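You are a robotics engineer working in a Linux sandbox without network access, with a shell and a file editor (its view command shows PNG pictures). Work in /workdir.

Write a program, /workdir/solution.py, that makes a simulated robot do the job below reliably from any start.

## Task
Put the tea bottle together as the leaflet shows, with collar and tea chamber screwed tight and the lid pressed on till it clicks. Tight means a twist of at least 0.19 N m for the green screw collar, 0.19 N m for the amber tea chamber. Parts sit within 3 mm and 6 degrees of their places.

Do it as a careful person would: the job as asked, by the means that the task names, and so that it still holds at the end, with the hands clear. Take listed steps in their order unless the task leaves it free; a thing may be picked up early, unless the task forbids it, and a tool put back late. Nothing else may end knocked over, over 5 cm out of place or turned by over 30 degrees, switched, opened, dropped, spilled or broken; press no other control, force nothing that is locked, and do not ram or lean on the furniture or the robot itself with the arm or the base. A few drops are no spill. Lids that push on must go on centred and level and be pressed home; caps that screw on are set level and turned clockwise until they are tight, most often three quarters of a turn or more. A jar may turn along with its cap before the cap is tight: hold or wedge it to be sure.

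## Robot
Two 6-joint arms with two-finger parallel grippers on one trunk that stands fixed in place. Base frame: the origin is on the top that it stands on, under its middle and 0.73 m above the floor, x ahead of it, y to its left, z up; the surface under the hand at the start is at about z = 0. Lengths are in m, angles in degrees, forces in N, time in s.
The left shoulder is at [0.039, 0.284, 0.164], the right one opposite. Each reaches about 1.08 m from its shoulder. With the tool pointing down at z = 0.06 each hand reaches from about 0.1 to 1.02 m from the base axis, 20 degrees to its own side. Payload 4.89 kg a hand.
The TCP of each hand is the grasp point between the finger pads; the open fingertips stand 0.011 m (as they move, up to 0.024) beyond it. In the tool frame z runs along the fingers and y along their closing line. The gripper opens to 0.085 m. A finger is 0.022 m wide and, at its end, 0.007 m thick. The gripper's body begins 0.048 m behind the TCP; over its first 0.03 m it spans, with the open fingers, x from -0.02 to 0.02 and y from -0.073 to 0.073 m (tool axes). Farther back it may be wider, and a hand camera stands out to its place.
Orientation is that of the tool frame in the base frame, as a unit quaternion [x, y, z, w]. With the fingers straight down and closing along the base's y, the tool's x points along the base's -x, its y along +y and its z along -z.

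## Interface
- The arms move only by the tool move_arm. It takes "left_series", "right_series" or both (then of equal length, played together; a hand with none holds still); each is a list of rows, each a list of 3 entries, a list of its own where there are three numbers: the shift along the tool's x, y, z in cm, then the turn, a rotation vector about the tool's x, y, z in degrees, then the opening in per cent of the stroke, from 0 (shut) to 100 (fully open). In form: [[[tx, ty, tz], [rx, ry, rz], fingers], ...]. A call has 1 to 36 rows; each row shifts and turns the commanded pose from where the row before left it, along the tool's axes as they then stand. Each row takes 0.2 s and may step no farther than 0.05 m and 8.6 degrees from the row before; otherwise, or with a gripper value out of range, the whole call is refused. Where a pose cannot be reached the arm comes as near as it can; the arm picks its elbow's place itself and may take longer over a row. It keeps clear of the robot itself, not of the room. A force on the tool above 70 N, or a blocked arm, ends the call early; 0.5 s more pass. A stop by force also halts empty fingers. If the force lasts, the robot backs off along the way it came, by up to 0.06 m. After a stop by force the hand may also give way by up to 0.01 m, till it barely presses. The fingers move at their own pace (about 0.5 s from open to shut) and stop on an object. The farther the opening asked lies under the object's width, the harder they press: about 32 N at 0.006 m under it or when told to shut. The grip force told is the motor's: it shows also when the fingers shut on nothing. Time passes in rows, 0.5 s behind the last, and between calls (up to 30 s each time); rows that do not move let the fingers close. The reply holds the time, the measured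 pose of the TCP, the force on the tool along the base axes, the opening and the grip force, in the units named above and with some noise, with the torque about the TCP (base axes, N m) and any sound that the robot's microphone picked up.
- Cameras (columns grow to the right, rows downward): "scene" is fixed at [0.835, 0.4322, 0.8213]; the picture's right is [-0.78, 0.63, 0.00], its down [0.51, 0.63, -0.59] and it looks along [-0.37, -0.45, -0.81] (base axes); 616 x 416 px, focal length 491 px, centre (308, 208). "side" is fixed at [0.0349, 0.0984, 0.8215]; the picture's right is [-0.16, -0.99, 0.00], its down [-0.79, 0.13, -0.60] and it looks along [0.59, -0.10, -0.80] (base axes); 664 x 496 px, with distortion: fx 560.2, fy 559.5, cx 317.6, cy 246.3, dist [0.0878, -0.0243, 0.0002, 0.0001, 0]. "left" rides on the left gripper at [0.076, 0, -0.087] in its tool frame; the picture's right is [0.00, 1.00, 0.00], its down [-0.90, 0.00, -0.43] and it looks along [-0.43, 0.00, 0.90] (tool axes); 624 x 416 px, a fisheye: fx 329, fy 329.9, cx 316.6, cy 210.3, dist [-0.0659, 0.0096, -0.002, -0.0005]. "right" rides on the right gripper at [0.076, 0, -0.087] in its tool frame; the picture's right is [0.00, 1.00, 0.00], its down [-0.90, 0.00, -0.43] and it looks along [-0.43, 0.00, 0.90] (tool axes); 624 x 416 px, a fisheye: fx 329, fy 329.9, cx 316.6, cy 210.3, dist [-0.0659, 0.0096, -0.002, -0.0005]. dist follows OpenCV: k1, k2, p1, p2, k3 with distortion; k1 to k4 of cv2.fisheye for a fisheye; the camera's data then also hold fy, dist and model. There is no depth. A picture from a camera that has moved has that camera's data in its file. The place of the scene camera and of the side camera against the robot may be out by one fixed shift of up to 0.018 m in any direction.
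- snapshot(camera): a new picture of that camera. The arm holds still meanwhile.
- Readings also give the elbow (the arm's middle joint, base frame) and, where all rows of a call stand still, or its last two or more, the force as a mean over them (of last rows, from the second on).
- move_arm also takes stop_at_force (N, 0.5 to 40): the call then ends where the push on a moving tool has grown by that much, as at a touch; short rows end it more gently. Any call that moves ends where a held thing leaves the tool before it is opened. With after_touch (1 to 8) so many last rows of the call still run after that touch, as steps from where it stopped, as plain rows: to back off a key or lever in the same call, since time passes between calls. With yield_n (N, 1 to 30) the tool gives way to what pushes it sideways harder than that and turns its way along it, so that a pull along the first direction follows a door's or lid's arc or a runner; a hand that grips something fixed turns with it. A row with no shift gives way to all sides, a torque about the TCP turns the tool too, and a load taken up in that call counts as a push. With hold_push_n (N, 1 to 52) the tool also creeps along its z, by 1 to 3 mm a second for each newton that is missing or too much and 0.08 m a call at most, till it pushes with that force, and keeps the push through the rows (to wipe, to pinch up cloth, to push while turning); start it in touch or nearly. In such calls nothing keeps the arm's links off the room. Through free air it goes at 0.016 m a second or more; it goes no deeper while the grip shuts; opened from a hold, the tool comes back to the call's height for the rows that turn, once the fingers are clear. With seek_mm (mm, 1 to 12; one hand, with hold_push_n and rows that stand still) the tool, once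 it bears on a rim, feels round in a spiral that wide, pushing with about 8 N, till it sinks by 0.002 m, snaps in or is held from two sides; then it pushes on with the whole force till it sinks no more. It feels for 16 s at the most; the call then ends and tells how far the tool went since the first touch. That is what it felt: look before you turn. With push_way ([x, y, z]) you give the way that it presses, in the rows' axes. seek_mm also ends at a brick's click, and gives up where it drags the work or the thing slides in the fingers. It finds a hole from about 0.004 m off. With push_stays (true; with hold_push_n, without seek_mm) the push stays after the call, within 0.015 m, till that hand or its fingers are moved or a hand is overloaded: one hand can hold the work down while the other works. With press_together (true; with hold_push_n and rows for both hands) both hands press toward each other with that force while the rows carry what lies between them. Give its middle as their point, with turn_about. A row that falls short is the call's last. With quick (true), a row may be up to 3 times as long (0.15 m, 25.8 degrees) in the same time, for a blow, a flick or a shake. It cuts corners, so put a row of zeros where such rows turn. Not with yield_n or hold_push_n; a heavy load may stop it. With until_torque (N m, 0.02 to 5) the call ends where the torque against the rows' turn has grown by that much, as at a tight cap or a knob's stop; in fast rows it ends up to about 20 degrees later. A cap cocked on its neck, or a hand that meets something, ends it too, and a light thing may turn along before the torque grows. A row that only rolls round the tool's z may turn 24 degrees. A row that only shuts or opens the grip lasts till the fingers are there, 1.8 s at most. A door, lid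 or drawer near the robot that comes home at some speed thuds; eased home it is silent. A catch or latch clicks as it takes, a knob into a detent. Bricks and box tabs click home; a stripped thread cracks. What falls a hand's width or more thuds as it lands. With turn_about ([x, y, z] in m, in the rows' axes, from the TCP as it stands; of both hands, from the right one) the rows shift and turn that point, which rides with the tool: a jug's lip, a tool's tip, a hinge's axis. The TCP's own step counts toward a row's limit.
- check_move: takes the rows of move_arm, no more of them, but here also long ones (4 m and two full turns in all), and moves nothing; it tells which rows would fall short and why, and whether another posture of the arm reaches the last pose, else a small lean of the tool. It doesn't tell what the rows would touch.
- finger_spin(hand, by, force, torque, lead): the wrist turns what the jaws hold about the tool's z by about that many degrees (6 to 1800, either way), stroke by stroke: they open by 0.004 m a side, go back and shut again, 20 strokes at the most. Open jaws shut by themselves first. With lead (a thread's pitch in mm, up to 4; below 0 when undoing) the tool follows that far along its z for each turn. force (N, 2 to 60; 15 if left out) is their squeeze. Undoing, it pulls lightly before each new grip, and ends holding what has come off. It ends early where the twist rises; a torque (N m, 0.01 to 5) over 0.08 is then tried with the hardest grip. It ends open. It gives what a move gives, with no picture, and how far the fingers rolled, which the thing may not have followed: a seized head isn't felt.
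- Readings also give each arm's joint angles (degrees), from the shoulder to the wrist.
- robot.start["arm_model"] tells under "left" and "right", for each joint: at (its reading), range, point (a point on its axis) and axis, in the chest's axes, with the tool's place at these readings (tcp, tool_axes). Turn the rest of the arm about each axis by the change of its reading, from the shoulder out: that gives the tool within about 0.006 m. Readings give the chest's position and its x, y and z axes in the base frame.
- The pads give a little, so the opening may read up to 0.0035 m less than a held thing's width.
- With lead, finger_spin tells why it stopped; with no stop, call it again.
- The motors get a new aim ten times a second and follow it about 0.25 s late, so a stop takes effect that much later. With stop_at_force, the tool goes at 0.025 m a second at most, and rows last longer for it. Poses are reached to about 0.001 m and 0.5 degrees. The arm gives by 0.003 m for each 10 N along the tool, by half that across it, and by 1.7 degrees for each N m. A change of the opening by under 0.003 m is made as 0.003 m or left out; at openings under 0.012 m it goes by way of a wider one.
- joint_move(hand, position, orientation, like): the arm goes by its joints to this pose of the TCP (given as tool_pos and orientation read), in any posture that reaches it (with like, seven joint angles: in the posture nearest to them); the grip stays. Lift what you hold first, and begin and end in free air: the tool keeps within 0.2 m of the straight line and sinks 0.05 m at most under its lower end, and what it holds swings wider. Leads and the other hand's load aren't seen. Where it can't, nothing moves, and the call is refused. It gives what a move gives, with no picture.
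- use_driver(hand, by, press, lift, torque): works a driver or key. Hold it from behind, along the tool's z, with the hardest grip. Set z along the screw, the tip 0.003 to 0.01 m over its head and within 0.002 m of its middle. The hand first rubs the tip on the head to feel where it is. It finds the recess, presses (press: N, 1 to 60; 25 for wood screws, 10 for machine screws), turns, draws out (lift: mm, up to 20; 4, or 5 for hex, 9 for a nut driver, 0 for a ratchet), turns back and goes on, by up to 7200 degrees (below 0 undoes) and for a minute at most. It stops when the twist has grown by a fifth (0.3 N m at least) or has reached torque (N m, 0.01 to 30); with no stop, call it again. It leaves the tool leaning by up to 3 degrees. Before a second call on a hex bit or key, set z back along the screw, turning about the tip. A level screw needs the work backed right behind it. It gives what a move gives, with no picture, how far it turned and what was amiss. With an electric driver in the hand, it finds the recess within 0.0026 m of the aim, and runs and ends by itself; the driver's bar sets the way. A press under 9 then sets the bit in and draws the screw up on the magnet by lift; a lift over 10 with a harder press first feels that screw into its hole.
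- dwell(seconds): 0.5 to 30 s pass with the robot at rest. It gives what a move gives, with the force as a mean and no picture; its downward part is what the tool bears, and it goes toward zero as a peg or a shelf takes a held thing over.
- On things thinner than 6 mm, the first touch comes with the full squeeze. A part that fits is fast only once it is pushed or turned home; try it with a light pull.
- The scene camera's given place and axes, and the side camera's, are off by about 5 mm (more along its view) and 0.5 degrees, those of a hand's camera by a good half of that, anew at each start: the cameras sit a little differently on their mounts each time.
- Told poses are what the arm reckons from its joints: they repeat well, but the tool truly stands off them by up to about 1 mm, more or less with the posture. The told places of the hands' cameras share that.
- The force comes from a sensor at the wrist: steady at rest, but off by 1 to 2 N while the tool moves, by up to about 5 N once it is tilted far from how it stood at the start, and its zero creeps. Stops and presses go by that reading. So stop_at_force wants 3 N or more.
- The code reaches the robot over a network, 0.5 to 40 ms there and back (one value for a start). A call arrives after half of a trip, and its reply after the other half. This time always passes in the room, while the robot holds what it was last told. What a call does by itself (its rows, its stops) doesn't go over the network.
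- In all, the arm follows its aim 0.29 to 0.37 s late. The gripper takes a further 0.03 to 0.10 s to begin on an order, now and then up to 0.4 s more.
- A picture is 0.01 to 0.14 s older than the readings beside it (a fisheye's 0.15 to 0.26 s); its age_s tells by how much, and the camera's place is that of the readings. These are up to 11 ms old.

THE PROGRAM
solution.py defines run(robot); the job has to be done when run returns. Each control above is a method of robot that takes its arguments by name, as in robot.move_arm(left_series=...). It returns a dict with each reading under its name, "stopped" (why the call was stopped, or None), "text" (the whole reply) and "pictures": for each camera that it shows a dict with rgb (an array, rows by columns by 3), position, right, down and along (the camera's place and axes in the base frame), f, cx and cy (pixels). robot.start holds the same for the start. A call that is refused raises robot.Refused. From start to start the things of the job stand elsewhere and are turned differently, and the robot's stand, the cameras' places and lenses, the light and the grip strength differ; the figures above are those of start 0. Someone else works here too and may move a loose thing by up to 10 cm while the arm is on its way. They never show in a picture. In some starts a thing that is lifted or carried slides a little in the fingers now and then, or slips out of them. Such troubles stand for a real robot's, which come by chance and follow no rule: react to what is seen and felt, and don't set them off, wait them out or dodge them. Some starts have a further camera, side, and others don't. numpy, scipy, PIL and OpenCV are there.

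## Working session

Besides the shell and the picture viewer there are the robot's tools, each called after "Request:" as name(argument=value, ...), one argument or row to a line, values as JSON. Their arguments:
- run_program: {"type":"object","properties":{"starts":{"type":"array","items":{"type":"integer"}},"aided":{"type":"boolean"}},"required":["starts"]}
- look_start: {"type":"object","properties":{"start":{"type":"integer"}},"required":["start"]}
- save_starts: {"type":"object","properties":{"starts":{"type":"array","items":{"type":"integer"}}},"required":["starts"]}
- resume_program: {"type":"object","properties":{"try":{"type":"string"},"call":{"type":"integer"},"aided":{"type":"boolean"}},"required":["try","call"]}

Start 0 reads:
clock: 0.0
left_tool_pos: [0.5192, 0.2127, 0.3856]
left_orientation: [0.0, 1.0, 0.0, -0.001]
left_contact_force: [0.0, 0.0, 0.0]
left_torque: [0.0, 0.0, 0.0]
left_grip_width: 0.0853
left_grasp_force: 0.1
left_joint angles: [8.8, -0.6, 0.0, 84.9, 84.3, 90.0, 8.9]
left_elbow: [0.0551, 0.4139, 0.5889]
right_tool_pos: [0.5238, -0.2004, 0.3391]
right_orientation: [0.0, 1.0, 0.0, 0.0]
right_contact_force: [0.0, 0.0, 0.0]
right_torque: [0.0, 0.0, 0.0]
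right_grip_width: 0.0853
right_grasp_force: 0.1
right_joint angles: [10.2, 0.5, 0.0, 90.7, 91.1, 90.0, 10.2]
right_elbow: [0.0621, -0.4121, 0.589]
chest position: [-0.0002, 0.0, 0.164]
chest axes: [[1.0, 0.0, 0.0], [0.0, 1.0, 0.0], [0.0, 0.0, 1.0]]
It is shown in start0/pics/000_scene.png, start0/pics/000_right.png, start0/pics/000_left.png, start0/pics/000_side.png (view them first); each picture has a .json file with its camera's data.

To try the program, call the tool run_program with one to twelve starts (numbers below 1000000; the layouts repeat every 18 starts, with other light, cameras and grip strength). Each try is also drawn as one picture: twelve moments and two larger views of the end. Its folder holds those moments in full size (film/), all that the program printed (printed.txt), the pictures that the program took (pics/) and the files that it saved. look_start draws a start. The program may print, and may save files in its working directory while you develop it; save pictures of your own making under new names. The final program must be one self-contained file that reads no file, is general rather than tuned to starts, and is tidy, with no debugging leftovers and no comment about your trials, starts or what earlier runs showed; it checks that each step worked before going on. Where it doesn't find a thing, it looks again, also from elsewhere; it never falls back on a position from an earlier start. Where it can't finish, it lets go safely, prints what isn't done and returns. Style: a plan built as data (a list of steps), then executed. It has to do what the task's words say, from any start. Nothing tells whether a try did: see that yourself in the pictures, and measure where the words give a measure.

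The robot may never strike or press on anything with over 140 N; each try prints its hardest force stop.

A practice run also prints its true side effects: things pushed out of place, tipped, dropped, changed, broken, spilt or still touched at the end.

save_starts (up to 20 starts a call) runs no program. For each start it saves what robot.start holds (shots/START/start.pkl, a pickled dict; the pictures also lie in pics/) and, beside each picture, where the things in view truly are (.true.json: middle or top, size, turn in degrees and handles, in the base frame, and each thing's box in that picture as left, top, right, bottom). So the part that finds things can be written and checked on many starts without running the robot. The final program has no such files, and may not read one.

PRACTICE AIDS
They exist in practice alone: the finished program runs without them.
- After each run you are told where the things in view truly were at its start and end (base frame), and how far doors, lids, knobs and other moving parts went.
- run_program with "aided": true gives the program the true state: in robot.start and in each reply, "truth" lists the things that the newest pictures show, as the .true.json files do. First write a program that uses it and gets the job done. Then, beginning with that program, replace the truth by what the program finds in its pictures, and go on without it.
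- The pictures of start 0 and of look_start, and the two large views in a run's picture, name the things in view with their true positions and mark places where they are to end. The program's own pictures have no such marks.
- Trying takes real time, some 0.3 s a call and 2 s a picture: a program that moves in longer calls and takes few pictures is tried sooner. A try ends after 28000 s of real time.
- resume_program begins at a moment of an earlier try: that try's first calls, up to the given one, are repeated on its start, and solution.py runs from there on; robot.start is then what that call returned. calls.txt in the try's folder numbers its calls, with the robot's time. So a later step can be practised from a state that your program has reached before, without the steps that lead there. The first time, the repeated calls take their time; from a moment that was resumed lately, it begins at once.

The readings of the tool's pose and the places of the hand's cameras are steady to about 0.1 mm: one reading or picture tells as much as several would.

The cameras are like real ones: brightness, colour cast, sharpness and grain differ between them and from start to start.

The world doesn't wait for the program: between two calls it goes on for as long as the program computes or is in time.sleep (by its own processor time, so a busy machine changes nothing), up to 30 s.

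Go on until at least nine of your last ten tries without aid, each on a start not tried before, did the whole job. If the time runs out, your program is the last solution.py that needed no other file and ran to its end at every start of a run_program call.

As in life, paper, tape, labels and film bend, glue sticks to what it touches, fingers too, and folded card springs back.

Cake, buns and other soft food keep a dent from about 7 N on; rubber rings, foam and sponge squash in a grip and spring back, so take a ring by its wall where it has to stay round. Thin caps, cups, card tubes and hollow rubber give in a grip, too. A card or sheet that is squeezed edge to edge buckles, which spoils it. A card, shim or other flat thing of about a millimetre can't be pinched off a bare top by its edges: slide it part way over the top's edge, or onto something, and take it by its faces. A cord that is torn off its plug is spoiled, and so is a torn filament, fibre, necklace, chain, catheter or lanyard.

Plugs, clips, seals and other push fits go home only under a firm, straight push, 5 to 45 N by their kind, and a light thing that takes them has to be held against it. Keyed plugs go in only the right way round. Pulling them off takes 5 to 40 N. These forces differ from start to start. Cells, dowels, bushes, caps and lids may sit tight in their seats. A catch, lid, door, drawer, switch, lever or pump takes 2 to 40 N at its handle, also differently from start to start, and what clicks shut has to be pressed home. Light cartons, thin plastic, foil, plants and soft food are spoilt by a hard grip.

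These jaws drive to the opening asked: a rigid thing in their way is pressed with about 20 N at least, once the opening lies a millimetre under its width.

```bash
cd /workdir; ls -laR . | head -60; for f in start0/pics/*.json; do echo $f; cat $f; echo; done; nproc; free -g; python3 -V
```

```text
.:
total 16
drwxr-xr-x  4 agent agent 4096 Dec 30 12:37 .
drwxr-xr-x 22 root  root  4096 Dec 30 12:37 ..
drwxr-xr-x  2 agent agent 4096 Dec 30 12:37 pics
drwxr-xr-x  3 agent agent 4096 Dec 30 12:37 start0

./pics:
total 8
drwxr-xr-x 2 agent agent 4096 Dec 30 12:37 .
drwxr-xr-x 4 agent agent 4096 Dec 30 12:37 ..

./start0:
total 12
drwxr-xr-x 3 agent agent 4096 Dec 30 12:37 .
drwxr-xr-x 4 agent agent 4096 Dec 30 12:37 ..
drwxr-xr-x 2 agent agent 4096 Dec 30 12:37 pics

./start0/pics:
total 1452
drwxr-xr-x 2 agent agent   4096 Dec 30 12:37 .
drwxr-xr-x 3 agent agent   4096 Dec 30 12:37 ..
-rw-r--r-- 1 agent agent    273 Jan  1  1970 000_left.json
-rw-r--r-- 1 agent agent 353725 Jan  1  1970 000_left.png
-rw-r--r-- 1 agent agent    274 Jan  1  1970 000_right.json
-rw-r--r-- 1 agent agent 326124 Jan  1  1970 000_right.png
-rw-r--r-- 1 agent agent    197 Jan  1  1970 000_scene.json
-rw-r--r-- 1 agent agent 353403 Jan  1  1970 000_scene.png
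-rw-r--r-- 1 agent agent    276 Jan  1  1970 000_side.json
-rw-r--r-- 1 agent agent 420604 Jan  1  1970 000_side.png
start0/pics/000_left.json
{"position": [0.4432, 0.2124, 0.4725], "right": [0.0007, 1.0, -0.001], "down": [0.9031, -0.0001, 0.4294], "along": [0.4294, -0.0012, -0.9031], "f": 329.0, "cx": 316.6, "cy": 210.3, "fy": 329.9, "dist": [-0.0659, 0.0096, -0.002, -0.0005], "model": "fisheye", "age_s": 0.189}
start0/pics/000_right.json
{"position": [0.4473, -0.2002, 0.426], "right": [0.0008, 1.0, -0.0004], "down": [0.9027, -0.0006, 0.4303], "along": [0.4303, -0.0007, -0.9027], "f": 329.0, "cx": 316.6, "cy": 210.3, "fy": 329.9, "dist": [-0.0659, 0.0096, -0.002, -0.0005], "model": "fisheye", "age_s": 0.173}
start0/pics/000_scene.json
{"position": [0.835, 0.4322, 0.8213], "right": [-0.7752, 0.6317, 0.0], "down": [0.5115, 0.6277, -0.5868], "along": [-0.3707, -0.4549, -0.8097], "f": 491.2, "cx": 308.0, "cy": 208.0, "age_s": 0.067}
start0/pics/000_side.json
{"position": [0.0349, 0.0984, 0.8215], "right": [-0.1604, -0.9871, 0.0], "down": [-0.7928, 0.1288, -0.5957], "along": [0.588, -0.0955, -0.8032], "f": 560.2, "cx": 317.6, "cy": 246.3, "fy": 559.5, "dist": [0.0878, -0.0243, 0.0002, 0.0001, 0], "model": "radial", "age_s": 0.085}
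2
               total        used        free      shared  buff/cache   available
Mem:               3           0           3           0           0           3
Swap:              0           0           0
Python 3.13.15
```

View /workdir/start0/pics/000_scene.png

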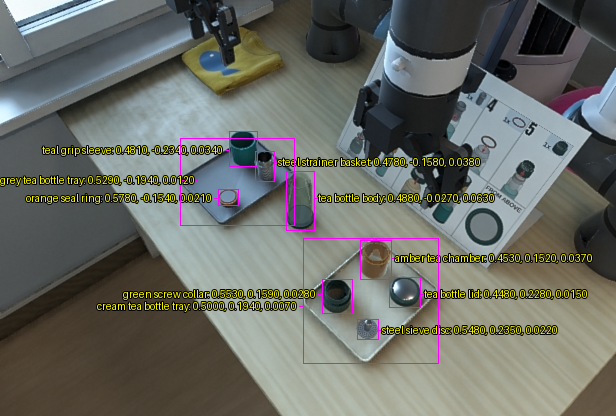

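View /workdir/start0/pics/000_side.png

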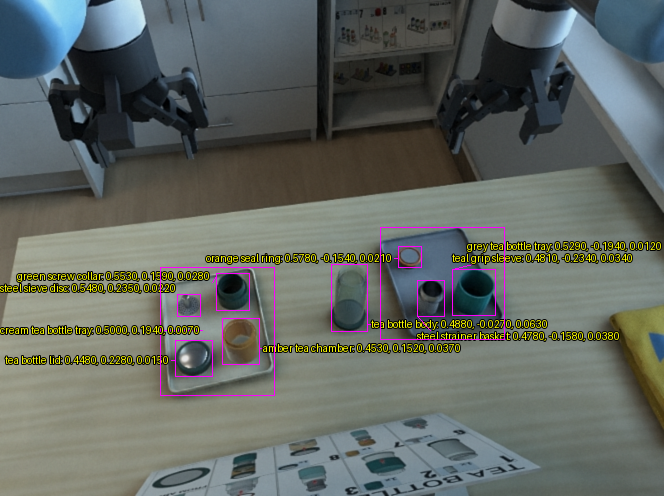

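View /workdir/start0/pics/000_left.png

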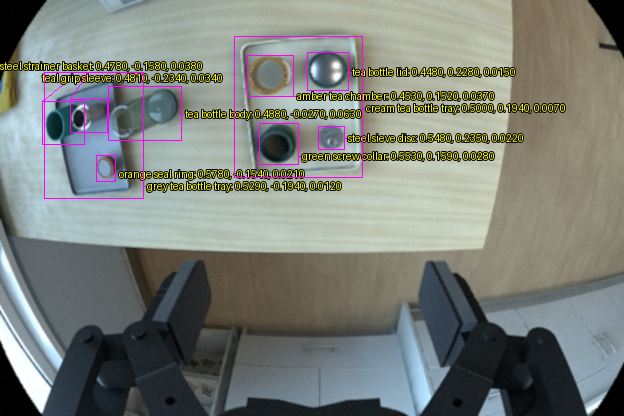

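View /workdir/start0/pics/000_right.png

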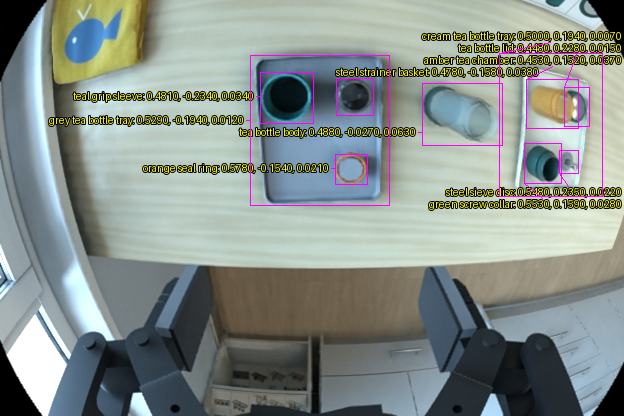

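Request:
save_starts(
  starts=[0,1,2,3,4,5,6,7,8,9,10,11,12,13,14,15,16,17],
)

```text
shots/0: start.pkl, pics/000_scene.true.json, pics/000_right.true.json, pics/000_left.true.json, pics/000_side.true.json
shots/1: start.pkl, pics/000_scene.true.json, pics/000_right.true.json, pics/000_left.true.json, pics/000_side.true.json
shots/2: start.pkl, pics/000_scene.true.json, pics/000_right.true.json, pics/000_left.true.json, pics/000_side.true.json
shots/3: start.pkl, pics/000_scene.true.json, pics/000_right.true.json, pics/000_left.true.json, pics/000_side.true.json
shots/4: start.pkl, pics/000_scene.true.json, pics/000_right.true.json, pics/000_left.true.json, pics/000_side.true.json
shots/5: start.pkl, pics/000_scene.true.json, pics/000_right.true.json, pics/000_left.true.json, pics/000_side.true.json
shots/6: start.pkl, pics/000_scene.true.json, pics/000_right.true.json, pics/000_left.true.json, pics/000_side.true.json
shots/7: start.pkl, pics/000_scene.true.json, pics/000_right.true.json, pics/000_left.true.json, pics/000_side.true.json
shots/8: start.pkl, pics/000_scene.true.json, pics/000_right.true.json, pics/000_left.true.json, pics/000_side.true.json
shots/9: start.pkl, pics/000_scene.true.json, pics/000_right.true.json, pics/000_left.true.json, pics/000_side.true.json
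shots/10: start.pkl, pics/000_scene.true.json, pics/000_right.true.json, pics/000_left.true.json, pics/000_side.true.json
shots/11: start.pkl, pics/000_scene.true.json, pics/000_right.true.json, pics/000_left.true.json, pics/000_side.true.json
shots/12: start.pkl, pics/000_scene.true.json, pics/000_right.true.json, pics/000_left.true.json, pics/000_side.true.json
shots/13: start.pkl, pics/000_scene.true.json, pics/000_right.true.json, pics/000_left.true.json, pics/000_side.true.json
shots/14: start.pkl, pics/000_scene.true.json, pics/000_right.true.json, pics/000_left.true.json, pics/000_side.true.json
shots/15: start.pkl, pics/000_scene.true.json, pics/000_right.true.json, pics/000_left.true.json, pics/000_side.true.json
shots/16: start.pkl, pics/000_scene.true.json, pics/000_right.true.json, pics/000_left.true.json, pics/000_side.true.json
shots/17: start.pkl, pics/000_scene.true.json, pics/000_right.true.json, pics/000_left.true.json, pics/000_side.true.json
```

```bash
cd /workdir; ls; ls shots/0 shots/0/pics; for f in shots/0/pics/*.true.json; do echo $f; cat $f; echo; done
```

```text
pics
shots
start0
shots/0:
pics
start.pkl

shots/0/pics:
000_left.json
000_left.png
000_left.true.json
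000_right.json
000_right.png
000_right.true.json
000_scene.json
000_scene.png
000_scene.true.json
000_side.json
000_side.png
000_side.true.json
shots/0/pics/000_left.true.json
{"time_s": 0.0, "things": [{"name": "tea bottle body", "centre": [0.488, -0.027, 0.063], "size": [0.056, 0.056, 0.125], "yaw": 101.0, "tilt": 0, "foot_top_z": [0.0, 0.125], "box": [108, 86, 181, 140]}, {"name": "teal grip sleeve", "centre": [0.481, -0.234, 0.034], "size": [0.056, 0.056, 0.055], "yaw": 92.0, "tilt": 0, "foot_top_z": [0.007, 0.062], "box": [42, 101, 84, 144]}, {"name": "steel strainer basket", "centre": [0.478, -0.158, 0.038], "size": [0.041, 0.041, 0.063], "yaw": 92.0, "tilt": 0, "foot_top_z": [0.007, 0.07], "box": [70, 99, 107, 132]}, {"name": "orange seal ring", "centre": [0.578, -0.154, 0.021], "size": [0.042, 0.042, 0.004], "yaw": 92.0, "tilt": 0, "foot_top_z": [0.019, 0.023], "box": [96, 155, 115, 181]}, {"name": "steel sieve disc", "centre": [0.548, 0.235, 0.022], "size": [0.037, 0.037, 0.031], "yaw": 94.0, "tilt": 0, "foot_top_z": [0.007, 0.038], "box": [318, 126, 344, 149]}, {"name": "green screw collar", "centre": [0.553, 0.159, 0.028], "size": [0.052, 0.052, 0.042], "yaw": 94.0, "tilt": 0, "foot_top_z": [0.007, 0.049], "box": [259, 123, 298, 164]}, {"name": "amber tea chamber", "centre": [0.453, 0.152, 0.037], "size": [0.052, 0.052, 0.06], "yaw": 94.0, "tilt": 0, "foot_top_z": [0.007, 0.067], "box": [247, 55, 293, 96]}, {"name": "tea bottle lid", "centre": [0.448, 0.228, 0.015], "size": [0.054, 0.054, 0.016], "yaw": 94.0, "tilt": 0, "foot_top_z": [0.007, 0.023], "box": [307, 52, 348, 90]}, {"name": "grey tea bottle tray", "centre": [0.529, -0.194, 0.012], "size": [0.16, 0.2, 0.023], "yaw": 92.0, "tilt": 0, "foot_top_z": [0.0, 0.023], "box": [44, 72, 143, 198]}, {"name": "cream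 tea bottle tray", "centre": [0.5, 0.194, 0.007], "size": [0.16, 0.2, 0.014], "yaw": 94.0, "tilt": 0, "foot_top_z": [0.0, 0.015], "box": [234, 36, 362, 177]}]}
shots/0/pics/000_right.true.json
{"time_s": 0.0, "things": [{"name": "tea bottle body", "centre": [0.488, -0.027, 0.063], "size": [0.056, 0.056, 0.125], "yaw": 101.0, "tilt": 0, "foot_top_z": [0.0, 0.125], "box": [422, 83, 502, 145]}, {"name": "teal grip sleeve", "centre": [0.481, -0.234, 0.034], "size": [0.056, 0.056, 0.055], "yaw": 92.0, "tilt": 0, "foot_top_z": [0.007, 0.062], "box": [260, 72, 313, 123]}, {"name": "steel strainer basket", "centre": [0.478, -0.158, 0.038], "size": [0.041, 0.041, 0.063], "yaw": 92.0, "tilt": 0, "foot_top_z": [0.007, 0.07], "box": [336, 78, 373, 115]}, {"name": "orange seal ring", "centre": [0.578, -0.154, 0.021], "size": [0.042, 0.042, 0.004], "yaw": 92.0, "tilt": 0, "foot_top_z": [0.019, 0.023], "box": [335, 154, 367, 184]}, {"name": "steel sieve disc", "centre": [0.548, 0.235, 0.022], "size": [0.037, 0.037, 0.031], "yaw": 94.0, "tilt": 0, "foot_top_z": [0.007, 0.038], "box": [559, 150, 578, 173]}, {"name": "green screw collar", "centre": [0.553, 0.159, 0.028], "size": [0.052, 0.052, 0.042], "yaw": 94.0, "tilt": 0, "foot_top_z": [0.007, 0.049], "box": [524, 143, 561, 183]}, {"name": "amber tea chamber", "centre": [0.453, 0.152, 0.037], "size": [0.052, 0.052, 0.06], "yaw": 94.0, "tilt": 0, "foot_top_z": [0.007, 0.067], "box": [526, 79, 578, 128]}, {"name": "tea bottle lid", "centre": [0.448, 0.228, 0.015], "size": [0.054, 0.054, 0.016], "yaw": 94.0, "tilt": 0, "foot_top_z": [0.007, 0.023], "box": [564, 87, 589, 126]}, {"name": "grey tea bottle tray", "centre": [0.529, -0.194, 0.012], "size": [0.16, 0.2, 0.023], "yaw": 92.0, "tilt": 0, "foot_top_z": [0.0, 0.023], "box": [250, 55,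 389, 205]}, {"name": "cream tea bottle tray", "centre": [0.5, 0.194, 0.007], "size": [0.16, 0.2, 0.014], "yaw": 94.0, "tilt": 0, "foot_top_z": [0.0, 0.015], "box": [499, 53, 602, 196]}]}
shots/0/pics/000_scene.true.json
{"time_s": 0.0, "things": [{"name": "tea bottle body", "centre": [0.488, -0.027, 0.063], "size": [0.056, 0.056, 0.125], "yaw": 101.0, "tilt": 0, "foot_top_z": [0.0, 0.125], "box": [286, 171, 314, 230]}, {"name": "teal grip sleeve", "centre": [0.481, -0.234, 0.034], "size": [0.056, 0.056, 0.055], "yaw": 92.0, "tilt": 0, "foot_top_z": [0.007, 0.062], "box": [229, 131, 257, 166]}, {"name": "steel strainer basket", "centre": [0.478, -0.158, 0.038], "size": [0.041, 0.041, 0.063], "yaw": 92.0, "tilt": 0, "foot_top_z": [0.007, 0.07], "box": [255, 151, 274, 181]}, {"name": "orange seal ring", "centre": [0.578, -0.154, 0.021], "size": [0.042, 0.042, 0.004], "yaw": 92.0, "tilt": 0, "foot_top_z": [0.019, 0.023], "box": [218, 189, 238, 205]}, {"name": "steel sieve disc", "centre": [0.548, 0.235, 0.022], "size": [0.037, 0.037, 0.031], "yaw": 94.0, "tilt": 0, "foot_top_z": [0.007, 0.038], "box": [357, 319, 378, 339]}, {"name": "green screw collar", "centre": [0.553, 0.159, 0.028], "size": [0.052, 0.052, 0.042], "yaw": 94.0, "tilt": 0, "foot_top_z": [0.007, 0.049], "box": [322, 279, 352, 313]}, {"name": "amber tea chamber", "centre": [0.453, 0.152, 0.037], "size": [0.052, 0.052, 0.06], "yaw": 94.0, "tilt": 0, "foot_top_z": [0.007, 0.067], "box": [360, 240, 391, 279]}, {"name": "tea bottle lid", "centre": [0.448, 0.228, 0.015], "size": [0.054, 0.054, 0.016], "yaw": 94.0, "tilt": 0, "foot_top_z": [0.007, 0.023], "box": [389, 277, 420, 307]}, {"name": "grey tea bottle tray", "centre": [0.529, -0.194, 0.012], "size": [0.16, 0.2, 0.023], "yaw": 92.0, "tilt": 0, "foot_top_z":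 [0.0, 0.023], "box": [180, 138, 294, 225]}, {"name": "cream tea bottle tray", "centre": [0.5, 0.194, 0.007], "size": [0.16, 0.2, 0.014], "yaw": 94.0, "tilt": 0, "foot_top_z": [0.0, 0.015], "box": [303, 238, 438, 363]}]}
shots/0/pics/000_side.true.json
{"time_s": 0.0, "things": [{"name": "tea bottle body", "centre": [0.488, -0.027, 0.063], "size": [0.056, 0.056, 0.125], "yaw": 101.0, "tilt": 0, "foot_top_z": [0.0, 0.125], "box": [331, 264, 367, 331]}, {"name": "teal grip sleeve", "centre": [0.481, -0.234, 0.034], "size": [0.056, 0.056, 0.055], "yaw": 92.0, "tilt": 0, "foot_top_z": [0.007, 0.062], "box": [452, 269, 495, 315]}, {"name": "steel strainer basket", "centre": [0.478, -0.158, 0.038], "size": [0.041, 0.041, 0.063], "yaw": 92.0, "tilt": 0, "foot_top_z": [0.007, 0.07], "box": [417, 280, 444, 316]}, {"name": "orange seal ring", "centre": [0.578, -0.154, 0.021], "size": [0.042, 0.042, 0.004], "yaw": 92.0, "tilt": 0, "foot_top_z": [0.019, 0.023], "box": [398, 246, 421, 267]}, {"name": "steel sieve disc", "centre": [0.548, 0.235, 0.022], "size": [0.037, 0.037, 0.031], "yaw": 94.0, "tilt": 0, "foot_top_z": [0.007, 0.038], "box": [177, 294, 200, 316]}, {"name": "green screw collar", "centre": [0.553, 0.159, 0.028], "size": [0.052, 0.052, 0.042], "yaw": 94.0, "tilt": 0, "foot_top_z": [0.007, 0.049], "box": [216, 273, 249, 310]}, {"name": "amber tea chamber", "centre": [0.453, 0.152, 0.037], "size": [0.052, 0.052, 0.06], "yaw": 94.0, "tilt": 0, "foot_top_z": [0.007, 0.067], "box": [222, 318, 259, 364]}, {"name": "tea bottle lid", "centre": [0.448, 0.228, 0.015], "size": [0.054, 0.054, 0.016], "yaw": 94.0, "tilt": 0, "foot_top_z": [0.007, 0.023], "box": [175, 340, 212, 376]}, {"name": "grey tea bottle tray", "centre": [0.529, -0.194, 0.012], "size": [0.16, 0.2, 0.023], "yaw":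 92.0, "tilt": 0, "foot_top_z": [0.0, 0.023], "box": [380, 227, 504, 339]}, {"name": "cream tea bottle tray", "centre": [0.5, 0.194, 0.007], "size": [0.16, 0.2, 0.014], "yaw": 94.0, "tilt": 0, "foot_top_z": [0.0, 0.015], "box": [160, 267, 274, 395]}]}
```

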